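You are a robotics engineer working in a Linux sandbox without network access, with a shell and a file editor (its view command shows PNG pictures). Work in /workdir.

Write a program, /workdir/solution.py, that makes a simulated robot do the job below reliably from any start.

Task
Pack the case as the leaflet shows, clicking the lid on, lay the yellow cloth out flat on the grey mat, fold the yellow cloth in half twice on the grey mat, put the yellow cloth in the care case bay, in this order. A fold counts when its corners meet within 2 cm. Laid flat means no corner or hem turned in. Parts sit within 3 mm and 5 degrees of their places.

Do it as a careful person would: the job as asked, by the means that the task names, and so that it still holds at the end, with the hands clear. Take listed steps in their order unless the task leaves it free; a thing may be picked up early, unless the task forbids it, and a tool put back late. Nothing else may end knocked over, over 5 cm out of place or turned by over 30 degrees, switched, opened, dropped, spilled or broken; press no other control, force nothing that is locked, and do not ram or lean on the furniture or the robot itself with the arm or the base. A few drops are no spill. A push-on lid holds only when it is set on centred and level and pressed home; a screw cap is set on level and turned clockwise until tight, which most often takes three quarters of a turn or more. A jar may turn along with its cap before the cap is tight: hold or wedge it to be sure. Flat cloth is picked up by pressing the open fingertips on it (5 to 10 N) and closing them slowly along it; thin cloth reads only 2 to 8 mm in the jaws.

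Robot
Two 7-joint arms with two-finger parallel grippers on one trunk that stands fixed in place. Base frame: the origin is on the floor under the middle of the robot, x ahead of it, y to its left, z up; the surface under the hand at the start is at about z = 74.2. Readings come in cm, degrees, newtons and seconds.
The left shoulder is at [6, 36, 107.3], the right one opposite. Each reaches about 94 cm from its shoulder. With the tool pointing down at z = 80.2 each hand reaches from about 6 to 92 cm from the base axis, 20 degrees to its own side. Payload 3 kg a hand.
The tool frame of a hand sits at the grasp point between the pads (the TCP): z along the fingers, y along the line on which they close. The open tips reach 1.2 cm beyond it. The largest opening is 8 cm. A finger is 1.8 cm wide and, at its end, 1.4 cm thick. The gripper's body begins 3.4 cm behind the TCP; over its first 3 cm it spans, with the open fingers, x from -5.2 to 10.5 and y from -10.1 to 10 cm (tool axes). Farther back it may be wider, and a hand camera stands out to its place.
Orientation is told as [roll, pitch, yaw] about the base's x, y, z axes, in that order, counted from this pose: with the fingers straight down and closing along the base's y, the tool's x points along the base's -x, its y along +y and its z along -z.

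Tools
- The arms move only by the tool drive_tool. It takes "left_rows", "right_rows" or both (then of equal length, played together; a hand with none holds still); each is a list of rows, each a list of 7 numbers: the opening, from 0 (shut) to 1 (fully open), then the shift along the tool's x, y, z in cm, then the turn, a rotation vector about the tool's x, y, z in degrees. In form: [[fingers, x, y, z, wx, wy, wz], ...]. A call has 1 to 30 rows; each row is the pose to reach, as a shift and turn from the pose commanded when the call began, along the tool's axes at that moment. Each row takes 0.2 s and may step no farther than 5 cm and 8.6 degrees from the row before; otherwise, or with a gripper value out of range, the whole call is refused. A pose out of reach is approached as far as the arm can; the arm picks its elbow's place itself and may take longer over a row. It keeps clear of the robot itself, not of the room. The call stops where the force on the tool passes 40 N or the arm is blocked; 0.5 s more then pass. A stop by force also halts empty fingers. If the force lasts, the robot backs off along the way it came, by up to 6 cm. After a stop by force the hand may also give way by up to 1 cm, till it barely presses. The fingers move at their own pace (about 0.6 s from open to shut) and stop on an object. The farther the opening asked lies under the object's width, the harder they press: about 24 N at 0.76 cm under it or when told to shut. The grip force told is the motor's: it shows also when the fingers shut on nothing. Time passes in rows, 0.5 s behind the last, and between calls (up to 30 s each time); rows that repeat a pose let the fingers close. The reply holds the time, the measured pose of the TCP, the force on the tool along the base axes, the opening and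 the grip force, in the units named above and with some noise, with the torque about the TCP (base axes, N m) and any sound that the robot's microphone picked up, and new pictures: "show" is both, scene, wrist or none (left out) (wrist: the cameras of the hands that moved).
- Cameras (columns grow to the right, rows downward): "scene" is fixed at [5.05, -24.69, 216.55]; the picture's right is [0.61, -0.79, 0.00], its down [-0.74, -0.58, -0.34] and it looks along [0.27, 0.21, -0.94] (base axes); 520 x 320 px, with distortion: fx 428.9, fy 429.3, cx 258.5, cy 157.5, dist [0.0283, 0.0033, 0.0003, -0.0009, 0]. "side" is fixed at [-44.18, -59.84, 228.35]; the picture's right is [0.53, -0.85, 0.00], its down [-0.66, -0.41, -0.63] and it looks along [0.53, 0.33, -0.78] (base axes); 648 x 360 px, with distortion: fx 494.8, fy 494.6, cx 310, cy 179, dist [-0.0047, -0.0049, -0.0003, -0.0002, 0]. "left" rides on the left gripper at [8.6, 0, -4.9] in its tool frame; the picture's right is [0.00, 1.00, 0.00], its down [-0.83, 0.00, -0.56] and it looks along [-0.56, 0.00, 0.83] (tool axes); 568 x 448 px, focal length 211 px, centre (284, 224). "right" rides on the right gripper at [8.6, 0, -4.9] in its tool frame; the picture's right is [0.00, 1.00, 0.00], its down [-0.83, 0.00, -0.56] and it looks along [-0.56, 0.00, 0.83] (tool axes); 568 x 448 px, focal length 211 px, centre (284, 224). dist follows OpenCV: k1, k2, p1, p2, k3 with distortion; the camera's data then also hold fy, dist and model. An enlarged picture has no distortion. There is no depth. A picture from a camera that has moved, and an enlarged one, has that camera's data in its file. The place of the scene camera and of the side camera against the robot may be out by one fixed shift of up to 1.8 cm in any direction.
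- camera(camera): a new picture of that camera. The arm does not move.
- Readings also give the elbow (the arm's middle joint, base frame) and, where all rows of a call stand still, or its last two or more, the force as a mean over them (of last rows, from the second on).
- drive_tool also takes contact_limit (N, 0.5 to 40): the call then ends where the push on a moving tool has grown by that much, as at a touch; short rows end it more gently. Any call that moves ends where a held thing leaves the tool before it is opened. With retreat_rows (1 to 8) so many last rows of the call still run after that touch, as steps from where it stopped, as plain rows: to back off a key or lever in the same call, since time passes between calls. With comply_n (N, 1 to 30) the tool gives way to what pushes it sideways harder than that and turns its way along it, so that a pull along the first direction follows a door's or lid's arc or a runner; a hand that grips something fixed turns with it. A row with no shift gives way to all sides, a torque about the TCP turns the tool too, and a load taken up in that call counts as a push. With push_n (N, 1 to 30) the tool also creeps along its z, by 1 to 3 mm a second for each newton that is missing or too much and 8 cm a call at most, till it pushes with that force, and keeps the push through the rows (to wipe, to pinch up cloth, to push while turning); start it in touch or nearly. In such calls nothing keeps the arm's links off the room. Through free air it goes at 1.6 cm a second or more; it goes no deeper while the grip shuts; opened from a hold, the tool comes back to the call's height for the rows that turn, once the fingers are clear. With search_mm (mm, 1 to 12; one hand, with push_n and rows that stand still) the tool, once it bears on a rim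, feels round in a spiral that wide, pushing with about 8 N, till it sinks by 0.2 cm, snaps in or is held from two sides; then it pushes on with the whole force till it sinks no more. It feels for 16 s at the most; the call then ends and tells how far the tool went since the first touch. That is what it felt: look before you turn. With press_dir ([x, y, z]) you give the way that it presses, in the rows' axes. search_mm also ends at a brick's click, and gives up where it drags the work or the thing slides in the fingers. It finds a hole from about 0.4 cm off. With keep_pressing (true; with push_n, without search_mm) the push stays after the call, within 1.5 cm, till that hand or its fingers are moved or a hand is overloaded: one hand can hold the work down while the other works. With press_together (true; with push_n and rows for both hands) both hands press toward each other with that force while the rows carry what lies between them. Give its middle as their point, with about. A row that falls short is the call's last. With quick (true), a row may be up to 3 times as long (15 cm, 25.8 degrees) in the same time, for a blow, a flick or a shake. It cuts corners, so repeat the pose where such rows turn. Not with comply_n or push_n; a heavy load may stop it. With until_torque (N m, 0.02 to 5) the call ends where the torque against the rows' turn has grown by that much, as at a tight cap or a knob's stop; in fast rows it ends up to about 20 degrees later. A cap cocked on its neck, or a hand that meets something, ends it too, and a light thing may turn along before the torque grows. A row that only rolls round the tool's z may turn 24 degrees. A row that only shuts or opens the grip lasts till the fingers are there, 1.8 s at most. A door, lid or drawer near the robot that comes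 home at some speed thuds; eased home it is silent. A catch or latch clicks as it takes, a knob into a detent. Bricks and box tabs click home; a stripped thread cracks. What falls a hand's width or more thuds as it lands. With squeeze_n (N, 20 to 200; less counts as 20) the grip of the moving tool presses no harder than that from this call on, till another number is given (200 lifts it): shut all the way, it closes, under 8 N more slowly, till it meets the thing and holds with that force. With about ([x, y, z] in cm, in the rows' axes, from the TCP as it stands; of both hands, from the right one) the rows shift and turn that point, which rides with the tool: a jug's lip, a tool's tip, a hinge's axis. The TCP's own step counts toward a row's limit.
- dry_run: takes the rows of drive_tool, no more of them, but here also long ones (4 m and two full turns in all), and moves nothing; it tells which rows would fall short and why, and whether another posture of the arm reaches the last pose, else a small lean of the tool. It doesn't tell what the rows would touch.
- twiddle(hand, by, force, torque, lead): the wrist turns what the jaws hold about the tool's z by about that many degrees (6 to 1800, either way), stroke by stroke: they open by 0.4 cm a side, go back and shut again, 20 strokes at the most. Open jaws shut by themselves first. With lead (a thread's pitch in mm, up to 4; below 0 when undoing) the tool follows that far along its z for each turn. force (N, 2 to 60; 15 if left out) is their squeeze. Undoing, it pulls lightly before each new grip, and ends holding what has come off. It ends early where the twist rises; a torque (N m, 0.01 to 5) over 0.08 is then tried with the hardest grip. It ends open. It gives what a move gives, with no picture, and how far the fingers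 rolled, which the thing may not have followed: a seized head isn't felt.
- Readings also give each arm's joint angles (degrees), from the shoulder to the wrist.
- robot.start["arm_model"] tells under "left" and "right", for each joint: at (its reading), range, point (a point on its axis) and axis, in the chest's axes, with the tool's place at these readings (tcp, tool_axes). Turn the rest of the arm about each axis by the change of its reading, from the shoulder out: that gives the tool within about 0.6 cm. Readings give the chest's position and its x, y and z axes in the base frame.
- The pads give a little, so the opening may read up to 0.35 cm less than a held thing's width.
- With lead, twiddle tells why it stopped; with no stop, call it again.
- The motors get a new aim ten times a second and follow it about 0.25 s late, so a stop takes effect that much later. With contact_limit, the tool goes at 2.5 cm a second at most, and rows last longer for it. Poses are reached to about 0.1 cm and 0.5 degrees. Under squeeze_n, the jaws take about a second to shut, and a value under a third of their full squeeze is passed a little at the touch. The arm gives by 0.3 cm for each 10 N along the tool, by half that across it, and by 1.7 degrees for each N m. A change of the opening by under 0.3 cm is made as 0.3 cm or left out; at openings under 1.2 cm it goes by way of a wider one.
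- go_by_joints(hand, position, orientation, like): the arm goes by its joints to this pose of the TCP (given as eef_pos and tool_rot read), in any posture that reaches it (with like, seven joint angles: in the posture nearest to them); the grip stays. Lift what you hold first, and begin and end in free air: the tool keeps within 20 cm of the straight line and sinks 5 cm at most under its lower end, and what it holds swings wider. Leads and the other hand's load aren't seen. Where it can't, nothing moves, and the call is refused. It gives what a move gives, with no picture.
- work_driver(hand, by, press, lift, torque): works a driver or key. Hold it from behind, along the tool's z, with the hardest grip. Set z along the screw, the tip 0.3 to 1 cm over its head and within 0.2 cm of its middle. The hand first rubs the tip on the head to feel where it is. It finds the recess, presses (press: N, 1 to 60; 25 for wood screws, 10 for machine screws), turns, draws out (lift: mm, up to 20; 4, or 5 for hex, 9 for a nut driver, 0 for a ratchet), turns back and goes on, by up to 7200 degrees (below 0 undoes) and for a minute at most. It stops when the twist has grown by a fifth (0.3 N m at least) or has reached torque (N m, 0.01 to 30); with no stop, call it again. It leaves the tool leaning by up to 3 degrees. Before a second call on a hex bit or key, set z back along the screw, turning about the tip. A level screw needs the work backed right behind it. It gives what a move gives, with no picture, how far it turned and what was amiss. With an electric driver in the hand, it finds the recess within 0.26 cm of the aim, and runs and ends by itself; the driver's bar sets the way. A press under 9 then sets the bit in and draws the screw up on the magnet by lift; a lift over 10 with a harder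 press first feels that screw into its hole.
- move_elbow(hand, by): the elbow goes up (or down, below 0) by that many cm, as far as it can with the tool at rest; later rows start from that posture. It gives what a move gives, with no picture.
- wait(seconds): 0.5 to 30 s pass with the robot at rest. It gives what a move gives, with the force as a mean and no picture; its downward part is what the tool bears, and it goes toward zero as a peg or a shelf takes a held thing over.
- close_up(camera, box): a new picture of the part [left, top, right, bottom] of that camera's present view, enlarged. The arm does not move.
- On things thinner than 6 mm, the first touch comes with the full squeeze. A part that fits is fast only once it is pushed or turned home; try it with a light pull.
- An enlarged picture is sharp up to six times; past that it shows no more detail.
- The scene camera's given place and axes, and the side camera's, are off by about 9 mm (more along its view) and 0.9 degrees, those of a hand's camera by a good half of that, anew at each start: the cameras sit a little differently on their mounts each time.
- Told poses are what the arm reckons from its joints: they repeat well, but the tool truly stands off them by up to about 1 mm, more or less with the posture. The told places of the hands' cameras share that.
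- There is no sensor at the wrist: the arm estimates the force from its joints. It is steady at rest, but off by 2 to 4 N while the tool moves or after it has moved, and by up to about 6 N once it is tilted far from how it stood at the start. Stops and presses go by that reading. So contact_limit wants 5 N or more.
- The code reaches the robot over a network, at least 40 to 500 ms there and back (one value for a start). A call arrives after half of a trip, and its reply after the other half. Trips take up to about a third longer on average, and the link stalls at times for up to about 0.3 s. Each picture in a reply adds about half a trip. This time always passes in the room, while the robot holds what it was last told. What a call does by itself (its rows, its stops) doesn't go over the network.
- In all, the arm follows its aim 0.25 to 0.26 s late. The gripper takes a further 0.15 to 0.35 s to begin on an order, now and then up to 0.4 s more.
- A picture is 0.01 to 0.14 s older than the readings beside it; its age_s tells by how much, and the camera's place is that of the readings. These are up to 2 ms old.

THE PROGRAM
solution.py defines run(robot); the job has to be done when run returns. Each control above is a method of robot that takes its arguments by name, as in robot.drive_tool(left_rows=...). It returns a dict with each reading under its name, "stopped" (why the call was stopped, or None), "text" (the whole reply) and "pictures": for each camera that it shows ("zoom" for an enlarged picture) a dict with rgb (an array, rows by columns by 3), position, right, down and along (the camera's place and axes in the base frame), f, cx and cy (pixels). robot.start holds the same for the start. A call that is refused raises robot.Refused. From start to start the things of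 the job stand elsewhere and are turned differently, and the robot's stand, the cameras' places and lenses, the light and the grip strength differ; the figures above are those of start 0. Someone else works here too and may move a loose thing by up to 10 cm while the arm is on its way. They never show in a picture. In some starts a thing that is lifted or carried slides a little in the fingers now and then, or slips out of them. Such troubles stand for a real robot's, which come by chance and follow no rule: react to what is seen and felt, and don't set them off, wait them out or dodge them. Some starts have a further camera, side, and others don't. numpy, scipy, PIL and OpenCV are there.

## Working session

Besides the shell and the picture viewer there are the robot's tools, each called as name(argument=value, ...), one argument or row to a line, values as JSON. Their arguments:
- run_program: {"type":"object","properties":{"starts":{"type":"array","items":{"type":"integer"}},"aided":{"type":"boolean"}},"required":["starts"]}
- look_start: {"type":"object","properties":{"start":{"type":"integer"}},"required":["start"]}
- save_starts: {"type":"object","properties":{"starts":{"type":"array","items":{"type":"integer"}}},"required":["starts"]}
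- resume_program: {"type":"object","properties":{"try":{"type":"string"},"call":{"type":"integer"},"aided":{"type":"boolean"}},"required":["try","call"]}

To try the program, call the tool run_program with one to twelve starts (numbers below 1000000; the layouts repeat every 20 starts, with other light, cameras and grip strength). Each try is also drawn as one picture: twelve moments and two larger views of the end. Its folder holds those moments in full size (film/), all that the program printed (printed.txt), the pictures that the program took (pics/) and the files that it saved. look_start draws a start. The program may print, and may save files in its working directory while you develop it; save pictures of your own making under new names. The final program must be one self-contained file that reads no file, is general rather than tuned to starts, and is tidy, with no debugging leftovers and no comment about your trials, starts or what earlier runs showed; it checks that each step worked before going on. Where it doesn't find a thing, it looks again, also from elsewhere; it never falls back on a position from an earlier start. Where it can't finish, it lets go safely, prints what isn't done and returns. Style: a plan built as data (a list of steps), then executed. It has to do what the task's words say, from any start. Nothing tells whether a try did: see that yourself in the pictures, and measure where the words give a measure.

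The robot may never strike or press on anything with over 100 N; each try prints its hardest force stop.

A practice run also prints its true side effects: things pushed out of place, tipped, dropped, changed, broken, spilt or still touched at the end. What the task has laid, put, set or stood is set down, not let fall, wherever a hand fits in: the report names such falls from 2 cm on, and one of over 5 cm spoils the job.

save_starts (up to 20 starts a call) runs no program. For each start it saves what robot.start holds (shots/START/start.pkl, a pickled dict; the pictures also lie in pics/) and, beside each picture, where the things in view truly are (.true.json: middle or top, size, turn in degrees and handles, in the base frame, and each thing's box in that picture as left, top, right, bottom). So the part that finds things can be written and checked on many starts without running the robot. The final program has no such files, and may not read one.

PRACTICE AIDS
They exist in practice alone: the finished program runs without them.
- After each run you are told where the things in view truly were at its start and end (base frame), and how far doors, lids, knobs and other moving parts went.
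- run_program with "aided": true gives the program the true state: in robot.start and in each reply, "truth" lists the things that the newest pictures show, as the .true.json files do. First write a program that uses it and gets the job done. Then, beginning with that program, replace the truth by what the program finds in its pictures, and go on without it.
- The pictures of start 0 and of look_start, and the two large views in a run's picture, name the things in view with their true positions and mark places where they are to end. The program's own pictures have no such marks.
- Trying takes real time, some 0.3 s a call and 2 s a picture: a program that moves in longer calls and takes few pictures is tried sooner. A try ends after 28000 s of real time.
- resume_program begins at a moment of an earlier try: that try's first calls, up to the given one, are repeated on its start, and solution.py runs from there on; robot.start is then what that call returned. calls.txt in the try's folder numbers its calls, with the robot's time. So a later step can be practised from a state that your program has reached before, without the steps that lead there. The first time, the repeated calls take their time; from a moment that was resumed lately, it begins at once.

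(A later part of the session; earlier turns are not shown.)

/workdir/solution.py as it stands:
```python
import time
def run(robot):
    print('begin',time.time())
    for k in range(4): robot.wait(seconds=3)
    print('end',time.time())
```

```bash
cd /workdir; cat > dev/t_e.py <<'E'
import re,glob,ast,numpy as np
np.set_printoptions(precision=1,suppress=True)
for f in sorted(glob.glob('runs/0[6-9]*/log.txt')+glob.glob('runs/1*/log.txt')):
    L=open(f).read().split('\n'); C=None; pr=None; n=0
    for i,l in enumerate(L):
        m=re.search(r'(\[\[[-0-9.,\[\]]+\]\])',l)
        if 'press (' in l and "('l'" in l and "('r'" in l and '-28.' in l and C is not None:
            a=re.findall(r"\('([lr])', array\(\[([^\]]+)\]\), array\(\[([^\]]+)\]\), np.float64\(([^)]+)\)",l)
            P={h:np.array([float(x) for x in p.split(',')]) for h,p,d,fz in a}
            D={h:np.array([float(x) for x in d.split(',')]) for h,p,d,fz in a}
            pr=(P,D,C.copy())
        if pr and 'pinch [' in l: w=re.findall(r"[0-9]\.[0-9]+",l.split('pinch')[1])
        if m and ' measure size' not in l:
            try: C=np.array(ast.literal_eval(m.group(1)))
            except Exception: continue
            if C.shape!=(4,3): C=None; continue
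            if pr and 'pinched' in l:
                P,D,C0=pr; pr=None; n+=1
                near=C0[:,0]<C0[:,0].mean(); a,b=C0[near].mean(0)[:2],C0[~near].mean(0)[:2]; u=(b-a)/np.linalg.norm(b-a); mid=(a+b)/2
                e=[(P[h][:2]+D[h][:2]-mid)@u for h in 'lr']
                d=(C-C0)[:,:2]
                laid=next((x for x in L[i:i+8] if ' laid ' in x),'')
                g=''
                if laid:
                    E=np.array(ast.literal_eval(re.search(r'(\[\[.*\]\])',laid).group(1))); g='top-bot %s max %.1f'%(E[near].mean(0)[:2]-E[~near].mean(0)[:2],max(np.linalg.norm(p-q) for p in E for q in E))
                print(f[5:17].ljust(12),n,'len %.1f'%np.linalg.norm(b-a),'e %5.2f %5.2f'%tuple(e),'w',w,'dz %.2f %.2f'%(D['l'][2],D['r'][2]),'near',d[near].mean(0),'far',d[~near].mean(0),g)
E
python3 dev/t_e.py
```

```text
069_start12/ 1 len 29.0 e 13.17 11.64 w ['0.21', '0.21'] dz 0.13 0.14 near [ 2.2 -1.3] far [ 2.7 -0.6] top-bot [-29.2  -0.3] max 29.6
073_start9/l 1 len 28.5 e -0.06 -0.18 w ['0.37', '0.18'] dz 0.13 0.15 near [ 2.  -0.3] far [-1.8  0.2] 
076_start9/l 1 len 28.7 e -0.09 -0.34 w ['0.31', '0.23'] dz 0.10 0.11 near [ 1.9 -0.1] far [-1.9 -0. ] 
077_start9/l 1 len 28.9 e  0.11  0.20 w ['0.43', '0.23'] dz 0.11 0.10 near [ 1.8 -0.3] far [-1.7 -0.2] 
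078_start9/l 1 len 28.5 e -0.42 -0.36 w ['0.26', '0.24'] dz 0.13 0.13 near [ 1.8 -0.3] far [-2. -0.] 
078_start9/l 2 len 26.7 e -0.40 -0.47 w ['0.37', '0.34'] dz 0.11 0.10 near [ 0.7 -0.3] far [-1.  -0.1] top-bot [-1.  -0.8] max 3.2
083_start22/ 1 len 29.1 e -0.23 -0.55 w ['0.47', '0.0'] dz 0.15 0.14 near [2.1 0.9] far [-2.1  1.1] 
083_start22/ 2 len 27.4 e -0.26 -0.56 w ['0.47', '0.22'] dz 0.16 0.18 near [ 0.9 -0.8] far [-1.3 -1. ] top-bot [-0.8 -0.7] max 1.6
083_start23/ 1 len 28.9 e -0.99 -0.76 w ['0.1', '0.32'] dz 0.17 0.10 near [ 0.4 -0.3] far [-0.4 -2. ] 
083_start24/ 1 len 29.0 e -0.28 -0.66 w ['0.53', '0.16'] dz 0.12 0.12 near [ 1.7 -0.1] far [-2.  -0.5] top-bot [-1.  0.] max 2.3
083_start26/ 1 len 29.1 e -0.43 -0.52 w ['0.42', '0.32'] dz 0.14 0.26 near [ 1.8 -0.1] far [-2. -0.] top-bot [-0.8 -0.6] max 2.0
083_start30/ 1 len 29.0 e -0.30 -0.43 w ['0.48', '0.33'] dz 0.11 0.09 near [ 1.6 -0.1] far [-2.1 -0.1] top-bot [-0.8 -0. ] max 1.8
083_start31/ 1 len 29.0 e -0.30 -0.65 w ['0.24', '0.0'] dz 0.14 0.07 near [1.5 0.8] far [-2.3  2.1] 
083_start31/ 2 len 25.6 e -0.20 -1.08 w ['0.36', '0.0'] dz 0.13 0.12 near [-0.4 -1.3] far [-2.1  1.9] 
083_start34/ 1 len 29.1 e -0.46 -0.36 w ['0.31', '0.2'] dz 0.13 0.10 near [1.8 0.4] far [-2.3  0.1] top-bot [-1.1 -0.2] max 1.9
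083_start37/ 1 len 26.9 e 13.16  9.45 w ['0.0'] dz 0.20 0.11 near [-0.4 -0.3] far [ 1.  -1.1] 
083_start45/ 1 len 29.1 e -0.71 -0.79 w ['0.23', '0.0'] dz 0.12 0.09 near [1.4 1.3] far [-2.5  0.2] 
083_start45/ 2 len 26.6 e -0.60  0.42 w ['0.27', '0.2'] dz 0.17 0.12 near [2.4 1.4] far [-2.9  0.1] top-bot [-2.6  4.1] max 6.9
087_start22/ 1 len 29.1 e -0.01 -0.34 w ['0.34', '0.25'] dz 0.15 0.16 near [1.9 0.5] far [-1.9 -0.4] top-bot [-0.6 -0.2] max 1.2
098_start40/ 1 len 28.7 e  0.43 -0.22 w ['0.42', '0.19'] dz 0.18 0.18 near [1.8 0.1] far [-1.9  0.1] top-bot [-2.   0.2] max 4.4
098_start42/ 1 len 28.9 e  0.09 -0.20 w ['0.34', '0.17'] dz 0.11 0.13 near [2.1 0.1] far [-2.1  0.4] top-bot [-1.1  0.5] max 2.4
098_start43/ 1 len 28.9 e -0.42 -0.30 w ['0.27', '0.2'] dz 0.10 0.11 near [1.6 0.1] far [-2.2  0.1] 
098_start43/ 2 len 26.7 e -0.00 -0.08 w ['0.47', '0.2'] dz 0.30 0.06 near [ 1.1 -0.3] far [-0.9 -0. ] top-bot [-1.4 -0.4] max 2.3
098_start44/ 1 len 28.8 e  0.43 -0.39 w ['0.0', '0.16'] dz 0.16 0.11 near [ 0.2 -1.4] far [-1.3 -0.5] 
098_start44/ 2 len 27.3 e  1.26 -0.23 w ['0.27', '0.16'] dz 0.20 0.11 near [1.  0.1] far [-2.   0.8] 
098_start46/ 1 len 27.6 e  0.20  0.80 w ['0.3', '0.17'] dz 0.12 0.13 near [ 1.7 -0.3] far [-2.1  0.6] top-bot [-1.1  1. ] max 3.3
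098_start48/ 1 len 29.0 e -0.20 -0.71 w ['0.53', '0.0'] dz 0.12 0.11 near [1.8 1.2] far [-1.9  1.2] 
098_start48/ 2 len 27.1 e -0.28 -0.66 w ['0.59', '0.26'] dz 0.10 0.17 near [ 0.9 -0.1] far [-0.8 -0.9] top-bot [-0.6  0. ] max 1.2
098_start51/ 1 len 29.1 e -0.41 -0.62 w ['0.35', '0.0'] dz 0.27 0.12 near [1.5 0.9] far [-3.5  3.4] 
098_start51/ 2 len 24.7 e  0.29 -1.08 w ['0.29', '0.24'] dz 0.39 0.27 near [ 0.3 -2.1] far [-0.1 -0.6] 
098_start52/ 1 len 27.6 e -12.76 -10.49 w ['0.2', '0.25'] dz 0.13 0.13 near [-4.6 -0.6] far [-2.6  0.7] top-bot [-29.3  -1.1] max 29.5
098_start52/ 2 len 29.0 e -0.50 -0.89 w ['0.17', '0.17'] dz 0.30 0.11 near [ 1.5 -0.6] far [-2.1  1.2] 
098_start52/ 3 len 27.3 e -0.22 -1.58 w ['0.42', '0.2'] dz 0.11 0.17 near [1.2 0.5] far [-1.2 -0.2] top-bot [-1.2 -1.8] max 3.5
098_start57/ 1 len 26.3 e 12.38  9.50 w ['0.25', '0.24'] dz 0.15 0.11 near [0.4 0.5] far [ 3.3 -1.4] top-bot [-29.   -0.7] max 29.8
098_start57/ 2 len 28.6 e -0.11 -0.37 w ['0.39', '0.2'] dz 0.15 0.13 near [2.1 0.2] far [-1.8 -0.2] top-bot [-1.1 -0. ] max 2.6
098_start65/ 1 len 29.0 e -0.26 -1.04 w ['0.36', '0.16'] dz 0.23 0.13 near [ 1.6 -0.7] far [-2.   0.5] top-bot [-0.8 -2.6] max 3.1
098_start78/ 1 len 29.3 e -0.00 -0.55 w ['0.28', '0.18'] dz 0.13 0.12 near [1.8 0.1] far [-2.1 -0.1] 
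098_start78/ 2 len 25.6 e  0.48  0.21 w ['0.4', '0.4'] dz 0.13 0.17 near [ 0.8 -0.5] far [ 0.1 -1. ] top-bot [-1.2  1.4] max 2.9
103_start64/ 1 len 29.0 e -0.71 -0.85 w ['0.48', '0.2'] dz 0.14 0.02 near [ 2.9 -0.2] far [-2.4 -0.4] top-bot [2.1 1.5] max 3.0
103_start66/ 1 len 29.0 e -0.43 -0.64 w ['0.32', '0.21'] dz 0.16 0.02 near [ 1.8 -1.3] far [-3.6 -0. ] top-bot [-4.4 -0.1] max 9.6
103_start71/ 1 len 29.0 e -12.39 -12.35 w ['0.22', '0.22'] dz 0.14 0.13 near [-3.1 -0.1] far [-2.7  0.8] top-bot [-29.4  -0.4] max 29.7
103_start71/ 2 len 28.9 e -0.34 -0.78 w ['0.35', '0.38'] dz 0.08 0.03 near [3.2 0.2] far [-0.8 -0.4] top-bot [ 3.5 -0.1] max 3.8
103_start72/ 1 len 27.5 e 11.22 12.45 w ['0.21', '0.21'] dz 0.19 0.11 near [3.2 0.1] far [ 5.  -1.8] top-bot [-29.2   0.3] max 29.7
103_start72/ 2 len 28.8 e -0.75 -1.00 w ['0.32', '0.26'] dz 0.21 0.04 near [ 2.6 -0. ] far [-1.6 -0.2] top-bot [ 3.  -0.1] max 3.8
103_start77/ 1 len 28.5 e -0.26 -0.61 w ['0.27', '0.22'] dz 0.31 0.02 near [4.1 2.3] far [-2.  -0.3] top-bot [1.8 2.4] max 3.7
103_start85/ 1 len 28.8 e -0.21 -0.28 w ['0.55', '0.2'] dz 0.14 0.04 near [ 2.5 -0.6] far [-2.  -0.5] top-bot [-0.7  1.7] max 3.7
```

```bash
cd /workdir; cat dev/f1.py; cat dev/mk.sh; for r in runs/08[4-9]_* runs/09[0-7]_* runs/099_* runs/10[0-2]_*; do echo "== $r"; grep -v "   look" $r/log.txt | grep -E "pinch|variant|VAR|laid|excess|try|TRY" | sed 's/array//g; s/np.float64//g' | cut -c1-170 | head -8; done 2>/dev/null | tail -120
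```

```text
import re
TRY='083_start24'; L=np.array([50.65,-3.22,-89.63]); R=np.array([50.41,-17.43,89.98]); RC=-0.2
VARS=[dict(splay=0,cover=-0.7,ro=7.5,lo=6.,push=9),
      dict(splay=6,cover=-0.3,ro=7.8,lo=5.,push=7),
      dict(splay=0,cover=-1.1,ro=7.,lo=7.,push=10),
      ]
def heel(s): return 0.9*np.cos(np.radians(s))-TIP*np.sin(np.radians(s))
def run(robot):
    k=variant(); V=dict(ro=5.,lo=5.,push=7,out=0.); V.update(VARS[k%len(VARS)])
    bench=restore(robot); dr=Draper(bench); f=Folder(dr); rig=bench.rig
    note('VARIANT',k,V)
    way=heading(R[2]); edge=R[:2]-(RC+heel(15))*way; SPLAY['right']=V['splay']
    T={'left':dr.touching('left',L[:2],L[2],-28.),'right':dr.touching('right',edge+(V['cover']+heel(V['splay']))*way,R[2],-V['splay'])}
    O={'left':V['lo'],'right':V['ro']}; rig.opening.update(O)
    S=lambda tag:hand_snap('right',tag,rig.pose('right')[:3]-[0,0,.6],5)
    def pinch(outline=None):
        r=rig.move({h:[raised(T[h],rig.pose(h)[2]),raised(T[h],T[h][2]+1.8)] for h in HANDS})
        rig.move({h:[raised(T[h],T[h][2]+.35)] for h in HANDS},step=.3,rest=1,contact_limit=8)
        rig.play({h:[rig.pose(h)]*5 for h in HANDS},push_n=min(4,V['push'])); note('press',r,[(rig.pose(h)-T[h])[:3] for h in HANDS]); S('%d down'%k)
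        rows={}
        for h in HANDS:
            A=attitude(*rig.pose(h)[3:]); W=[*np.linspace(O[h],1.3,7),1.3,1.3]
            rows[h+'_rows']=[[w/8,*(at(-way*V['out']*(h=='right')*(O[h]-w)/(O[h]-1.3),0.)@A).tolist(),0.,0.,0.] for w in W]; rig.opening[h]=1.3
        rig.state=robot.drive_tool(**rows,push_n=V['push']); note(rig.state['stopped'],[rig.force(h) for h in HANDS]); S('1.3')
        for h in HANDS: rig.opening[h]=0.
        rig.move({h:[rig.pose(h)+pose((0,0),0.12)] for h in HANDS},rest=4); dr.rise(HANDS,0.8,step=1.,rest=2)
        note('pinch',[rig.width(h) for h in HANDS]); S('%.2f %.2f'%(rig.width('left'),rig.width('right'))); bench.holding=set(HANDS)
        if not dr.holds(): raise Trouble('lost')
    f.pinch_strip=pinch
    def measure(*a):
        dims(dr.outline_from('right',dr.last_seen,28,16,90,15),'END')
    f.measure=measure
    try: f.fold_again()
    except Trouble as t: note('TROUBLE',t)
#!/bin/bash
# development build: sources + logging + an experiment's run()
cd /workdir; cat src/s[0-8]*.py dev/devhead.py dev/chead.py $1 > solution.py; python3 -m py_compile solution.py; date
== runs/084_start11
== runs/084_start12
== runs/084_start17
== runs/084_start18
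== runs/084_start3
== runs/084_start5
== runs/085_start10
== runs/085_start11
== runs/085_start17
== runs/085_start18
== runs/085_start3
== runs/086_start12
== runs/086_start17
== runs/086_start18
== runs/087_start22
 666.9 1077 pinch [('left', 0.34), ('right', 0.25)]
 666.9 1077    pinched [[38.1,1.8,0.4],[38.8,2.2,0.1],[63.9,1.3,0.1],[63.6,0.7,0.7]] 0.45 2.8 {01:0.9,23:0.9}
 677.8 1132    laid [[42.8,3.2,0.7],[42.9,3.2,0.2],[43.0,3.4,0.2],[43.8,3.4,0.1]] 0.23 3.3 {01:0.5,02:0.6,12:0.2,03:1.2,13:0.9,23:0.8}
 694.5 1169    excess [0.55 0.24] 0.98
 714.5 1199    excess [0.7 0.1] 0.96
 731.6 1254 pinch [('right', 0.28)]
 731.6 1254    pinched [[47.3,4.0,0.7],[45.5,2.8,0.3],[45.5,2.9,0.2],[46.0,2.7,0.1]] 0.23 4.4 {01:2.2,02:2.2,12:0.1,03:1.9,13:0.5,23:0.5}
== runs/088_start22
== runs/089_start22
 714.7  228 VARIANT 0 {'opening': 3.5, 'inset': 1.25, 'tilt': -3, 'push': 5, 'anchor': 1}
== runs/090_start22
 677.8  146 VARIANT 0 [ 55.25   3.11  76.84 -90.   -28.3    0.1 ] [ 55.12 -10.01  76.56  89.6  -15.3    0.  ]
== runs/091_start22
 677.8   23 VARIANT 1 [ 55.25   3.11  76.84 -90.   -28.3    0.1 ] [ 55.12 -10.01  76.56  89.6  -15.3    0.  ]
 711.5   79 pinch [('right', 0.31)]
 711.5   79    pinched [[43.6,4.0,0.7],[43.7,3.9,0.2],[43.9,4.0,0.2],[44.6,3.8,0.1]] 0.24 2.7 {01:0.5,02:0.6,12:0.2,03:1.2,13:0.9,23:0.7}
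== runs/092_start22
 714.7    1 VARIANT 0 {'opening': 3.5, 'inset': 1.25, 'tilt': -3, 'push': 5, 'anchor': 1, 'along': 4.0}
 731.9   47 pinch [('right', 0.4)]
 731.9   47    pinched [[45.8,2.2,0.8],[45.3,2.1,0.3],[45.5,2.7,0.2],[46.1,2.6,0.1]] 0.23 3.1 {01:0.7,02:0.8,12:0.6,03:0.9,13:1.0,23:0.6}
== runs/093_start22
 714.7    1 VARIANT 1 {'opening': 2.8, 'inset': 0.9, 'tilt': -3, 'push': 5, 'anchor': 1, 'along': 7.3}
 732.2   32 pinch [('right', 0.0)]
 732.2   32    pinched [[45.5,2.5,0.9],[45.2,2.1,0.2],[45.4,2.6,0.2],[46.1,2.6,0.1]] 0.27 0.9 {01:0.9,02:0.7,12:0.5,03:1.0,13:1.0,23:0.7}
== runs/094_start22
 721.7    9    excess [0.36 0.48] 0.96
 737.4   53 pinch [('right', 0.47)]
 737.4   53    pinched [[46.2,2.8,0.9],[45.3,2.3,0.2],[45.5,2.8,0.2],[46.0,2.7,0.1]] 0.22 4.0 {01:1.2,02:1.0,12:0.5,03:0.8,13:0.8,23:0.5}
 763.8  164    excess [1.91 1.09] 0.88
== runs/095_start22
 714.7    1 VARIANT 0 {'opening': 3.5, 'inset': 1.25, 'tilt': -3, 'push': 5, 'anchor': 1.7, 'along': 7.3, 'roll': 0}
== runs/096_start22
 714.7    1 VARIANT 1 {'opening': 3.5, 'inset': 1.25, 'tilt': -3, 'push': 5, 'anchor': 1.0, 'along': 7.3, 'roll': 20}
== runs/097_start22
 714.7    1 VARIANT 2 {'opening': 3.5, 'inset': 1.25, 'tilt': -3, 'push': 12, 'anchor': 1, 'along': 7.3, 'roll': 0}
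== runs/099_start24
 789.8 1189 VARIANT 0 {'ro': 5.0, 'lo': 5.0, 'push': 7, 'out': 0.0, 'splay': 0, 'cover': -0.9}
 806.5 1236 pinch [0.37, 0.16]
 817.4 1293    laid [[44.2,-0.4,0.1],[42.4,0.5,0.1],[42.2,1.2,0.2],[42.6,-0.6,0.8]] 0.24 3.4 {01:2.0,02:2.6,12:0.7,03:1.8,13:1.3,23:1.9}
== runs/100_start24
 789.8    2 VARIANT 1 {'ro': 3.2, 'lo': 5.0, 'push': 7, 'out': 0.0, 'splay': 15, 'cover': -0.2}
 807.3   50 pinch [0.53, 0.0]
== runs/101_start24
 789.8    1 VARIANT 2 {'ro': 7.5, 'lo': 7.0, 'push': 7, 'out': 0.0, 'splay': 15, 'cover': -0.2}
 806.6   32 pinch [0.3, 0.35]
 817.5   71    laid [[44.9,0.7,0.1],[43.6,0.7,0.1],[44.7,1.0,0.2],[45.9,0.0,0.9]] 0.23 3.9 {01:1.3,02:0.4,12:1.1,03:1.5,13:2.5,23:1.7}
== runs/102_start24
 789.8    1 VARIANT 3 {'ro': 5.0, 'lo': 5.0, 'push': 3, 'out': 0.0, 'splay': 15, 'cover': -0.2}
 812.0   62 pinch [0.0, 0.0]
```

```bash
cd /workdir; for s in 98 60; do echo "== $s"; awk '/PACKED/{on=1} on{print}' runs/103_start$s/log.txt | grep -v "   look" | sed 's/array//g; s/np.float64//g' | grep -v "press (\|^ *[0-9.]* *[0-9]* *\[(" | cut -c1-170 | grep -v "time cap" | head -90; done
```

```text
== 98
 333.0  421 PACKED
 336.6  424 spread [[70.0,39.7,-0.1],[68.3,30.0,-0.1],[84.3,23.8,-0.1],[66.2,21.3,-0.1]] 0.3 4.9 {}
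 336.6  424    hem [4.32 4.47 5.56 3.03] 0.29 0 0
 336.6  424 open up
 336.6  424    take left -135.0 true 2 0.2
 352.8  448 pinch [('left', 0.2)]
 352.8  448    pinched [[70.0,39.6,-0.1],[68.4,30.0,-0.1],[82.7,25.0,0.3],[66.2,21.3,-0.1]] 0.31 4.9 {}
 365.4  492    hung [[56.5,-21.5,6.5],[57.4,-9.4,17.0],[54.3,-10.8,42.0],[54.5,-12.0,20.9]] 0.13 43.9 {13:5.5}
 380.1  546 trailing [58.32 -6.74] 84.18 0.1 true 0 0.2
 380.1  546    length 34.45
 380.1  546    take right 90.0 true 0 5.5
 390.5  578     STOP close stopped in row 9 (right hand): the held thing left the tool; the commanded pose is now the measured one
 394.2  593 pinch [('right', 0.19)]
 394.2  593    pinched [[61.2,-5.2,0.9],[56.3,9.6,0.1],[54.3,28.8,1.5],[58.6,15.0,0.5]] 0.41 4.2 {13:5.9}
 400.9  615    hung [[74.1,-12.2,26.8],[73.4,5.9,8.1],[74.0,22.8,26.8],[76.0,2.5,13.7]] 0.3 29.1 {}
 416.5  670 trailing [65.95  4.98] 141.65 0.26 true 3 3.0
 416.5  670    apart 21.33
 416.5  670    take right 135.0 true 3 3.0
 431.8  713 pinch [('right', 0.14)]
 431.8  713    pinched [[44.7,-10.1,-0.1],[61.3,5.3,0.1],[49.3,21.6,1.2],[66.0,2.7,0.1]] 0.42 3.6 {13:5.4}
 440.2  734    hung [[49.1,-15.8,4.2],[52.1,5.4,6.0],[49.2,10.8,29.0],[50.9,-14.8,25.3]] 0.12 31.3 {}
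 459.4  765 spread [[55.7,-19.9,0.1],[55.4,7.1,0.1],[81.3,10.2,0.4],[73.4,-14.3,0.6]] 0.82 2.6 {}
 459.4  765    hem [2.13 2.24 1.69 1.5 ] 0.81 0 0
 459.4  765 lay again 0.53 -1 1.5 False
 459.4  765    take left 90.0 true 1 1.5
 481.7  790 pinch [('left', 0.19)]
 481.7  790    pinched [[55.0,-19.4,0.1],[56.2,6.0,0.1],[81.6,10.7,0.1],[73.7,-14.5,0.2]] 0.83 2.6 {}
 481.7  790    take right -90.0 true 0 0.5
 498.9  838 pinch [('right', 0.05)]
 498.9  838    pinched [[56.1,-18.3,0.6],[56.2,6.0,0.1],[81.6,10.7,0.1],[73.6,-14.5,0.2]] 0.83 2.2 {}
 498.9  838 CLOTH LOST {'right'} [([ 57.04, -17.85,  76.15])]
 502.7  854    take right 135.0 true 0 1.0
 520.0  916 pinch [('right', 0.0)]
 520.0  916    pinched [[54.6,-18.8,0.1],[56.2,6.0,0.1],[81.6,10.7,0.1],[73.7,-14.5,0.2]] 0.83 2.2 {}
 520.0  916 CLOTH LOST {'right'} [([ 56.79, -16.02,  76.17])]
 523.6  931    take right -90.0 true 0 0.4
 541.7  990 pinch [('right', 0.0)]
 541.7  990    pinched [[55.2,-18.2,0.1],[56.2,6.0,0.1],[81.6,10.7,0.1],[73.6,-14.5,0.1]] 0.83 2.2 {}
 541.7  990 CLOTH LOST {'right'} [([ 56.43, -16.45,  76.18])]
 545.4 1003    take right -180.0 true 0 0.1
 560.4 1055 pinch [('right', 0.25)]
 560.4 1055    pinched [[56.1,-18.0,2.2],[56.2,6.0,0.1],[81.6,10.7,0.1],[73.6,-14.5,0.1]] 0.79 2.6 {}
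 567.5 1078    hung [[80.5,-16.1,30.6],[82.1,7.0,28.4],[83.4,10.4,7.3],[81.0,-14.4,10.1]] 0.22 31.6 {}
 586.3 1122 spread [[51.7,-17.6,0.5],[52.0,7.5,0.1],[74.1,12.0,0.1],[72.7,-17.0,0.6]] 0.85 2.5 {}
 586.3 1122    hem [2.3  0.91 2.1  3.58] 0.84 0 0
 611.1 1160 spread [[57.3,-17.4,0.1],[58.0,9.8,0.1],[81.9,12.9,0.1],[82.1,-16.8,0.7]] 0.92 0.9 {}
 611.1 1160    hem [0.99 0.68 1.88 1.99] 0.93 1 0
 635.2 1202 spread [[48.3,-17.3,0.1],[48.5,10.5,0.1],[72.1,14.0,0.1],[73.5,-15.2,0.7]] 0.94 0.9 {}
 635.2 1202    hem [0.9  0.67 1.9  2.25] 0.93 2 0
 660.1 1252 spread [[56.3,-17.3,0.1],[58.1,10.0,0.1],[81.9,12.6,0.1],[81.7,-17.1,0.5]] 0.94 0.7 {}
 660.1 1252    hem [0.98 0.68 1.7  1.88] 0.93 3 0
 684.5 1307 spread [[48.6,-17.5,0.1],[48.8,10.3,0.2],[72.2,14.1,0.1],[74.0,-15.2,0.4]] 0.95 0.6 {}
 684.5 1307    hem [0.7  0.49 1.77 2.14] 0.93 4 0
 710.0 1335 spread [[56.0,-17.3,0.1],[58.3,9.9,0.1],[82.0,12.4,0.1],[81.6,-17.2,0.5]] 0.95 0.7 {}
 710.0 1335    hem [0.91 0.72 1.79 1.8 ] 0.93 5 0
 710.0 1335 lay again -1.28 1 0.72 False
 710.0 1335    take left -45.0 true 2 1.8
 732.5 1358 pinch [('left', 0.18)]
 732.5 1358    pinched [[58.0,-16.0,0.1],[60.1,10.9,0.1],[82.4,12.4,0.1],[82.5,-13.8,0.8]] 0.83 2.0 {}
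 732.5 1358    take right -180.0 true 3 3.7
 750.4 1401 pinch [('right', 0.0)]
 750.4 1401    pinched [[58.1,-16.0,0.1],[60.1,10.9,0.1],[82.6,12.4,0.1],[82.3,-13.7,0.6]] 0.83 2.0 {}
 750.4 1401 CLOTH LOST {'right'} [([ 80.79, -15.05,  76.18])]
 754.0 1413    take right 45.0 true 3 1.4
 772.1 1482 pinch [('right', 0.0)]
 772.1 1482    pinched [[58.1,-16.1,0.1],[60.1,10.9,0.1],[82.7,12.4,0.1],[82.7,-13.5,0.5]] 0.83 2.0 {}
 772.1 1482 CLOTH LOST {'right'} [([ 82.26, -11.55,  76.07])]
 775.8 1492    take right 45.0 true 3 1.7
 788.1 1532 pinch [('right', 0.22)]
 788.1 1532    pinched [[58.3,-16.2,0.1],[60.1,10.9,0.1],[82.7,12.4,0.1],[83.2,-11.4,1.0]] 0.82 2.3 {}
 795.5 1554    hung [[47.1,-16.6,8.8],[47.7,10.4,12.0],[50.4,10.3,27.2],[49.8,-13.6,29.8]] 0.18 31.6 {}
 814.8 1599 spread [[54.4,-16.7,0.1],[57.9,10.4,0.1],[80.3,11.0,0.1],[79.5,-15.8,0.6]] 0.86 2.6 {}
 814.8 1599    hem [1.3  3.01 5.14 1.93] 0.84 0 0
 840.2 1658 spread [[48.5,-17.4,0.1],[48.6,10.5,0.2],[71.8,14.2,0.1],[74.0,-14.2,0.4]] 0.92 1.1 {}
 840.2 1658    hem [1.05 0.93 1.94 1.93] 0.91 1 0
 866.6 1710 spread [[56.4,-17.9,0.1],[58.4,9.5,0.1],[82.2,12.4,0.1],[82.1,-17.2,0.5]] 0.96 0.8 {}
 866.6 1710    hem [0.9  0.71 1.63 1.75] 0.93 2 0
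 891.7 1754 spread [[48.5,-17.4,0.1],[48.7,10.4,0.2],[72.1,14.5,0.1],[74.1,-14.7,0.4]] 0.94 0.6 {}
 891.7 1754    hem [0.85 0.72 1.79 2.05] 0.93 3 0
 917.3 1785 spread [[56.1,-17.6,0.1],[58.3,9.7,0.1],[82.0,12.5,0.1],[81.6,-17.1,0.5]] 0.96 0.7 {}
 917.3 1785    hem [0.87 0.74 1.83 1.88] 0.93 4 0
 917.3 1785 lay again -1.45 1 0.74 False
 917.3 1785    take left -45.0 true 2 1.8
 939.0 1811 pinch [('left', 0.2)]
 939.0 1811    pinched [[57.4,-16.8,0.1],[59.7,10.4,0.1],[83.3,10.7,1.4],[82.1,-13.9,0.7]] 0.85 2.5 {}
 939.0 1811    take right -180.0 true 3 3.7
 956.5 1843 pinch [('right', 0.0)]
 956.5 1843    pinched [[57.4,-16.8,0.1],[59.7,10.4,0.1],[83.3,10.7,1.4],[82.2,-14.1,0.4]] 0.83 2.5 {}
 956.5 1843 CLOTH LOST {'right'} [([ 80.69, -15.07,  76.05])]
 960.2 1851    take right 45.0 true 3 1.5
== 60
 419.9  517 PACKED
 423.7  523 spread [[55.6,42.4,-0.1],[55.5,33.3,-0.1],[69.1,23.7,-0.1],[48.5,27.6,-0.1]] 0.3 5.7 {}
 423.7  523    hem [6.2  4.75 2.8  5.51] 0.3 0 0
 423.7  523 open up
 423.7  523    take left -135.0 true 2 0.4
 446.2  573 pinch [('left', 0.2)]
 446.2  573    pinched [[55.4,42.2,-0.1],[55.6,33.2,-0.1],[67.6,23.8,0.6],[48.5,27.6,-0.1]] 0.3 5.6 {}
 458.5  613    hung [[47.8,-18.2,8.2],[56.0,-14.4,18.8],[50.0,-10.4,42.5],[49.3,-8.5,22.5]] 0.1 43.7 {}
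 475.2  676 trailing [46.72 -5.81] 81.94 0.1 true 0 0.1
 475.2  676    length 33.88
 475.2  676    take right 90.0 true 0 5.4
 497.8  767 pinch [('right', 0.28)]
 497.8  767    pinched [[49.9,-4.7,0.1],[53.3,8.1,0.1],[49.8,29.4,1.8],[53.2,13.0,0.1]] 0.39 4.0 {13:4.9}
 505.0  782    hung [[58.4,-11.6,26.9],[61.4,6.2,7.4],[60.5,22.8,27.2],[62.9,2.0,14.8]] 0.21 29.1 {}
 521.9  829 trailing [52.03  4.4 ] 128.53 0.1 true 1 1.9
 521.9  829    apart 22.54
 521.9  829    take right 135.0 true 1 1.9
 527.4  844    crowded row 2 (row 2: the arm would meet the other arm; short by 2.8 cm and 0.0 degrees) [[23.0, 33.5, 135.11], [16.7, -16.6, 131.31]]
 532.1  859    elbows [[25.1, 40.0, 133.51], [18.71, -18.71, 131.91]]
 546.1  916 pinch [('right', 0.23)]
 546.1  916    pinched [[34.3,-12.0,0.1],[50.2,6.1,0.7],[35.8,21.7,1.5],[50.7,3.6,2.7]] 0.39 3.3 {13:3.2}
 556.7  957    hung [[32.7,-20.1,7.6],[36.1,-13.1,30.0],[35.2,10.1,29.6],[33.6,-16.4,30.9]] 0.13 32.0 {13:4.2}
 581.4 1021 spread [[42.6,-21.0,0.1],[66.4,-12.8,1.4],[65.8,10.4,0.5],[64.6,-15.8,2.7]] 0.47 2.7 {13:3.7}
 581.4 1021    hem [6.73 9.65 9.87 5.04] 0.43 0 0
 581.4 1021 open up
 581.4 1021    take left 45.0 true 0 0.2
 607.3 1071 pinch [('left', 0.2)]
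 607.3 1071    pinched [[44.7,-21.2,0.7],[66.2,-12.9,1.5],[66.0,10.0,0.4],[63.2,-16.5,1.7]] 0.47 2.8 {13:4.7}
 615.8 1099    hung [[51.1,-14.6,42.6],[53.2,-11.8,20.6],[45.8,-13.8,8.0],[52.9,-13.2,23.3]] 0.09 43.8 {13:3.1}
 632.1 1152 trailing [48.14 -2.44] 50.85 0.57 true 2 0.1
 632.1 1152    length 30.45
 632.1 1152    take right 90.0 true 2 5.0
 635.9 1165 untwist None [-68.6, -55.4, 108.4, 119.4, 64.8, 59.8, 34.0]
 656.8 1228     STOP close stopped in row 8 (right hand): the held thing left the tool; the commanded pose is now the measured one
 661.4 1243 pinch [('right', 0.8)]
 661.4 1243    pinched [[51.1,25.5,3.5],[53.0,13.9,0.1],[46.2,-0.5,1.0],[54.0,19.7,-0.1]] 0.32 4.1 {13:5.9}
 668.8 1267    hung [[61.6,16.6,28.0],[60.7,11.1,5.9],[61.4,-10.0,24.0],[58.5,6.9,12.3]] 0.21 28.9 {}
 684.1 1327    crowded row 2 (row 2: the arm would meet the other arm; short by 1.5 cm and 3.0 degrees) [[13.4, 19.29, 134.41], [12.41, -29.9, 138.7]]
 688.5 1342    elbows [[15.6, 21.7, 135.0], [22.59, -40.81, 135.01]]
 689.5 1344    crowded row 1 (row 1: the arm would meet the other arm; short by 1.2 cm and 2.0 degrees) [[15.6, 21.7, 135.0], [22.9, -40.9, 134.81]]
 692.1 1349    elbows [[15.6, 21.7, 135.0], [26.39, -44.9, 131.09]]
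 693.2 1351    crowded row 1 (row 1: the arm would meet the other arm; short by 1.1 cm and 2.0 degrees) [[15.6, 21.7, 135.0], [26.38, -44.9, 131.22]]
 695.7 1355    elbows [[15.6, 21.7, 135.0], [28.8, -47.61, 127.59]]
 696.8 1358    crowded row 1 (row 1: the arm would meet the other arm; short by 1.1 cm and 2.0 degrees) [[15.6, 21.7, 135.0], [28.8, -47.61, 127.59]]
 699.5 1365    elbows [[15.6, 21.7, 135.0], [30.89, -50.09, 123.0]]
 700.6 1369    crowded row 1 (row 1: the arm would meet the other arm; short by 1.1 cm and 2.0 degrees) [[15.6, 21.7, 135.0], [30.89, -50.09, 123.0]]
 703.1 1377    elbows [[15.6, 21.7, 135.0], [32.0, -51.3, 119.79]]
 704.2 1380     STOP row 1 (row 1: the arm would meet the other arm; short by 1.1 cm and 2.0 degrees) None
 704.2 1380 untwist row 1 (row 1: the arm would meet the other arm; short by 1.1 cm and 2.0 degrees) [-46.3, 66.4, 89.0, 142.4, -73.5, 70.9, 89.3]
 705.3 1384    crowded row 1 (row 1: the arm would meet the other arm; short by 3.9 cm and 0.0 degrees) [[15.6, 21.7, 135.0], [32.0, -51.3, 119.79]]
 707.8 1392    elbows [[15.6, 21.7, 135.0], [32.89, -52.18, 116.31]]
 708.9 1395    crowded row 1 (row 1: the arm would meet the other arm; short by 3.9 cm and 0.0 degrees) [[15.6, 21.7, 135.0], [32.89, -52.18, 116.31]]
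 711.5 1402    elbows [[15.6, 21.7, 135.0], [33.61, -52.82, 112.4]]
 712.5 1405    crowded row 1 (row 1: the arm would meet the other arm; short by 3.9 cm and 0.0 degrees) [[15.6, 21.7, 135.0], [33.61, -52.82, 112.4]]
 715.0 1413    elbows [[15.6, 21.7, 135.0], [33.9, -52.89, 108.6]]
 716.1 1419    crowded row 1 (row 1: the arm would meet the other arm; short by 3.9 cm and 0.0 degrees) [[15.6, 21.7, 135.0], [33.9, -52.89, 108.6]]
 718.6 1429    elbows [[15.6, 21.7, 135.0], [34.0, -52.71, 104.91]]
 719.6 1435    crowded row 1 (row 1: the arm would meet the other arm; short by 3.9 cm and 0.0 degrees) [[15.6, 21.7, 135.0], [34.0, -52.71, 104.91]]
 720.8 1440    elbows [[15.6, 21.7, 135.0], [34.0, -52.71, 104.91]]
 721.9 1445     STOP row 1 (row 1: the arm would meet the other arm; short by 3.9 cm and 0.0 degrees) None
 730.8 1483 trailing [52.62 11.06] 139.36 0.23 true 1 2.1
 730.8 1483    apart 18.14
 730.8 1483 step failed
 740.9 1497 spread [[37.8,16.2,1.0],[51.0,12.4,0.1],[39.0,-11.1,0.1],[44.7,7.2,1.1]] 0.55 2.7 {}
 740.9 1497    hem [5.06 3.14 6.35 3.59] 0.54 0 0
 740.9 1497 open up
 740.9 1497    take left -180.0 true 0 7.5
 764.4 1550 pinch [('left', 0.23)]
 764.4 1550    pinched [[37.5,14.9,1.4],[50.8,12.5,0.1],[39.5,-11.5,0.1],[44.5,7.6,1.1]] 0.54 3.9 {}
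 774.2 1586    hung [[50.7,-16.6,42.8],[50.8,-19.2,25.8],[44.6,-17.6,15.4],[53.1,-8.3,22.8]] 0.13 45.3 {}
 790.4 1644 trailing [45.77  2.17] 54.86 0.72 true 2 0.2
 790.4 1644    length 26.2
 803.2 1667 trailing [45.72  2.32] 42.94 0.68 true 2 0.2
 803.2 1667    take left -90.0 true 2 0.2
 826.8 1722 pinch [('left', 0.0)]
 826.8 1722    pinched [[50.5,24.6,3.3],[56.1,14.1,1.7],[45.4,1.5,0.4],[54.4,21.7,-0.1]] 0.35 4.0 {03:5.9}
 826.8 1722 CLOTH LOST {'left'} [([45.66,  4.74, 76.1 ])]
 831.5 1735    take left -135.0 true 2 0.2
 855.3 1814 pinch [('left', 0.2)]
 855.3 1814    pinched [[50.4,24.3,3.2],[56.1,14.2,1.6],[47.2,2.8,0.8],[54.4,21.7,0.0]] 0.34 4.0 {03:5.7}
 868.2 1847    hung [[47.6,-19.9,8.3],[48.2,-6.5,19.6],[48.3,-10.3,42.3],[51.4,-7.7,21.4]] 0.12 43.9 {13:3.9}
 885.4 1907 trailing [52.52 -3.58] 78.34 0.12 true 0 0.3
 885.4 1907    length 31.65
 885.4 1907    take right 90.0 true 0 5.6
 904.0 1992 pinch [('right', 0.2)]
 904.0 1992    pinched [[53.9,-4.0,1.3],[45.7,10.2,0.1],[48.3,29.4,1.7],[50.6,13.0,0.8]] 0.39 4.5 {13:5.7}
 911.4 2015    hung [[55.3,-9.4,29.1],[58.6,6.6,8.4],[58.9,22.7,27.1],[61.8,2.9,12.6]] 0.26 29.1 {}
 928.0 2073 trailing [51.07  3.18] 98.91 0.4 true 3 0.4
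 928.0 2073    apart 22.54
 928.0 2073    take right 135.0 true 3 0.4
```

View /workdir/runs/103_start98/shots.png

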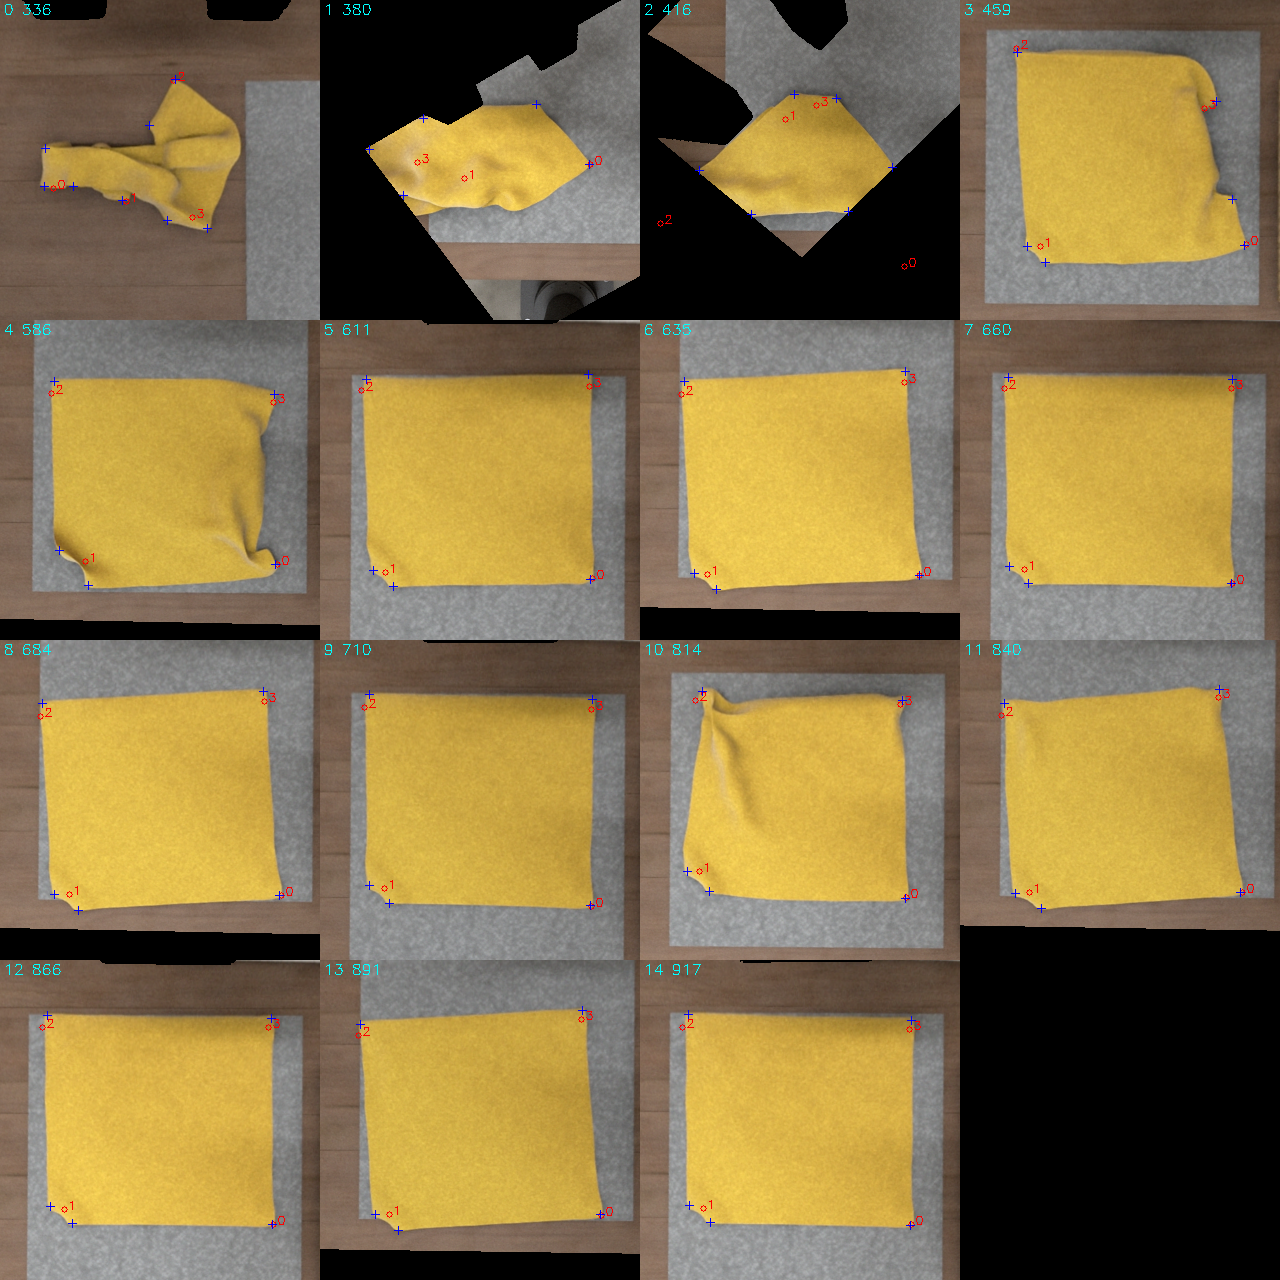

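```bash
cd /workdir; ls src dev | head -120; wc -l src/*; cat dev/mkfull.sh; cat dev/full.py
```

```text
dev:
a1.py
a2.py
base0.py
base1.py
c1.py
c2.py
c3.py
c4.py
c5.py
c6.py
c7.py
c8.py
c9.py
chead.py
chead2.py
chead_old.py
devhead.py
e1.py
e2.py
e3.py
e4.py
e5.py
f1.py
fd.sh
full.py
l2.sh
lay.py
lg.sh
lib.py
lo.sh
mk.sh
mkfull.sh
mock.py
pk.py
sheet.py
show.sh
sp.sh
src_bak1
src_bak2
stow_corner.txt
sub.py
surv.py
surv2.py
surv3.py
t_cal.py
t_case.py
t_col.py
t_curl.py
t_curl2.py
t_e.py
t_follow.py
t_held.py
t_hem.py
t_holes.py
t_holes2.py
t_ly.py
t_ly2.py
t_ly3.py
t_near.py
t_parts.py
t_side.py
t_tin.py
t_tin2.py
t_v.py
t_wax.py
tmp.py
tops.py
util.py
variant
x_dbg.py
x_lie.py
x_pack.py

src:
s00_head.py
s10_geom.py
s20_parts.py
s30_cloth.py
s40_rig.py
s45_bench.py
s50_pack.py
s60_cloth_hands.py
s70_spread.py
s80_fold.py
s90_plan.py
    22 src/s00_head.py
   236 src/s10_geom.py
   296 src/s20_parts.py
   133 src/s30_cloth.py
   216 src/s40_rig.py
   179 src/s45_bench.py
   433 src/s50_pack.py
   209 src/s60_cloth_hands.py
   350 src/s70_spread.py
   188 src/s80_fold.py
    50 src/s90_plan.py
  2312 total
#!/bin/bash
cd /workdir; cat src/s[0-9]*.py dev/devhead.py dev/chead.py ${1:-dev/full.py} > solution.py; python3 -m py_compile solution.py; date
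CAP=[1e9]
def dev_step(bench,step):
    if step.goal.endswith('brush'):
        pickle.dump({'table':bench.table,'mat':bench.mat.__dict__,'case':bench.case.__dict__,'mount':bench.rig.mount,'grey':bench.rig.grey},open('bench.pkl','wb'))
        note('PACKED'); CAP[0]=bench.rig.state['clock']+LIMIT
    elif 'cloth' in step.goal: cloth_note('STATE')
    if 'flat' in step.goal: note('FLAT size'); CAP[0]=max(CAP[0],bench.rig.state['clock']+300)
_fin=Spreader.finish
def _f(self):
    if self.rig.state['clock']>CAP[0] or self.rig.state['clock']>HARD: raise Trouble('time cap')
    return _fin(self)
Spreader.finish=_f
LIMIT=600; HARD=1250
```

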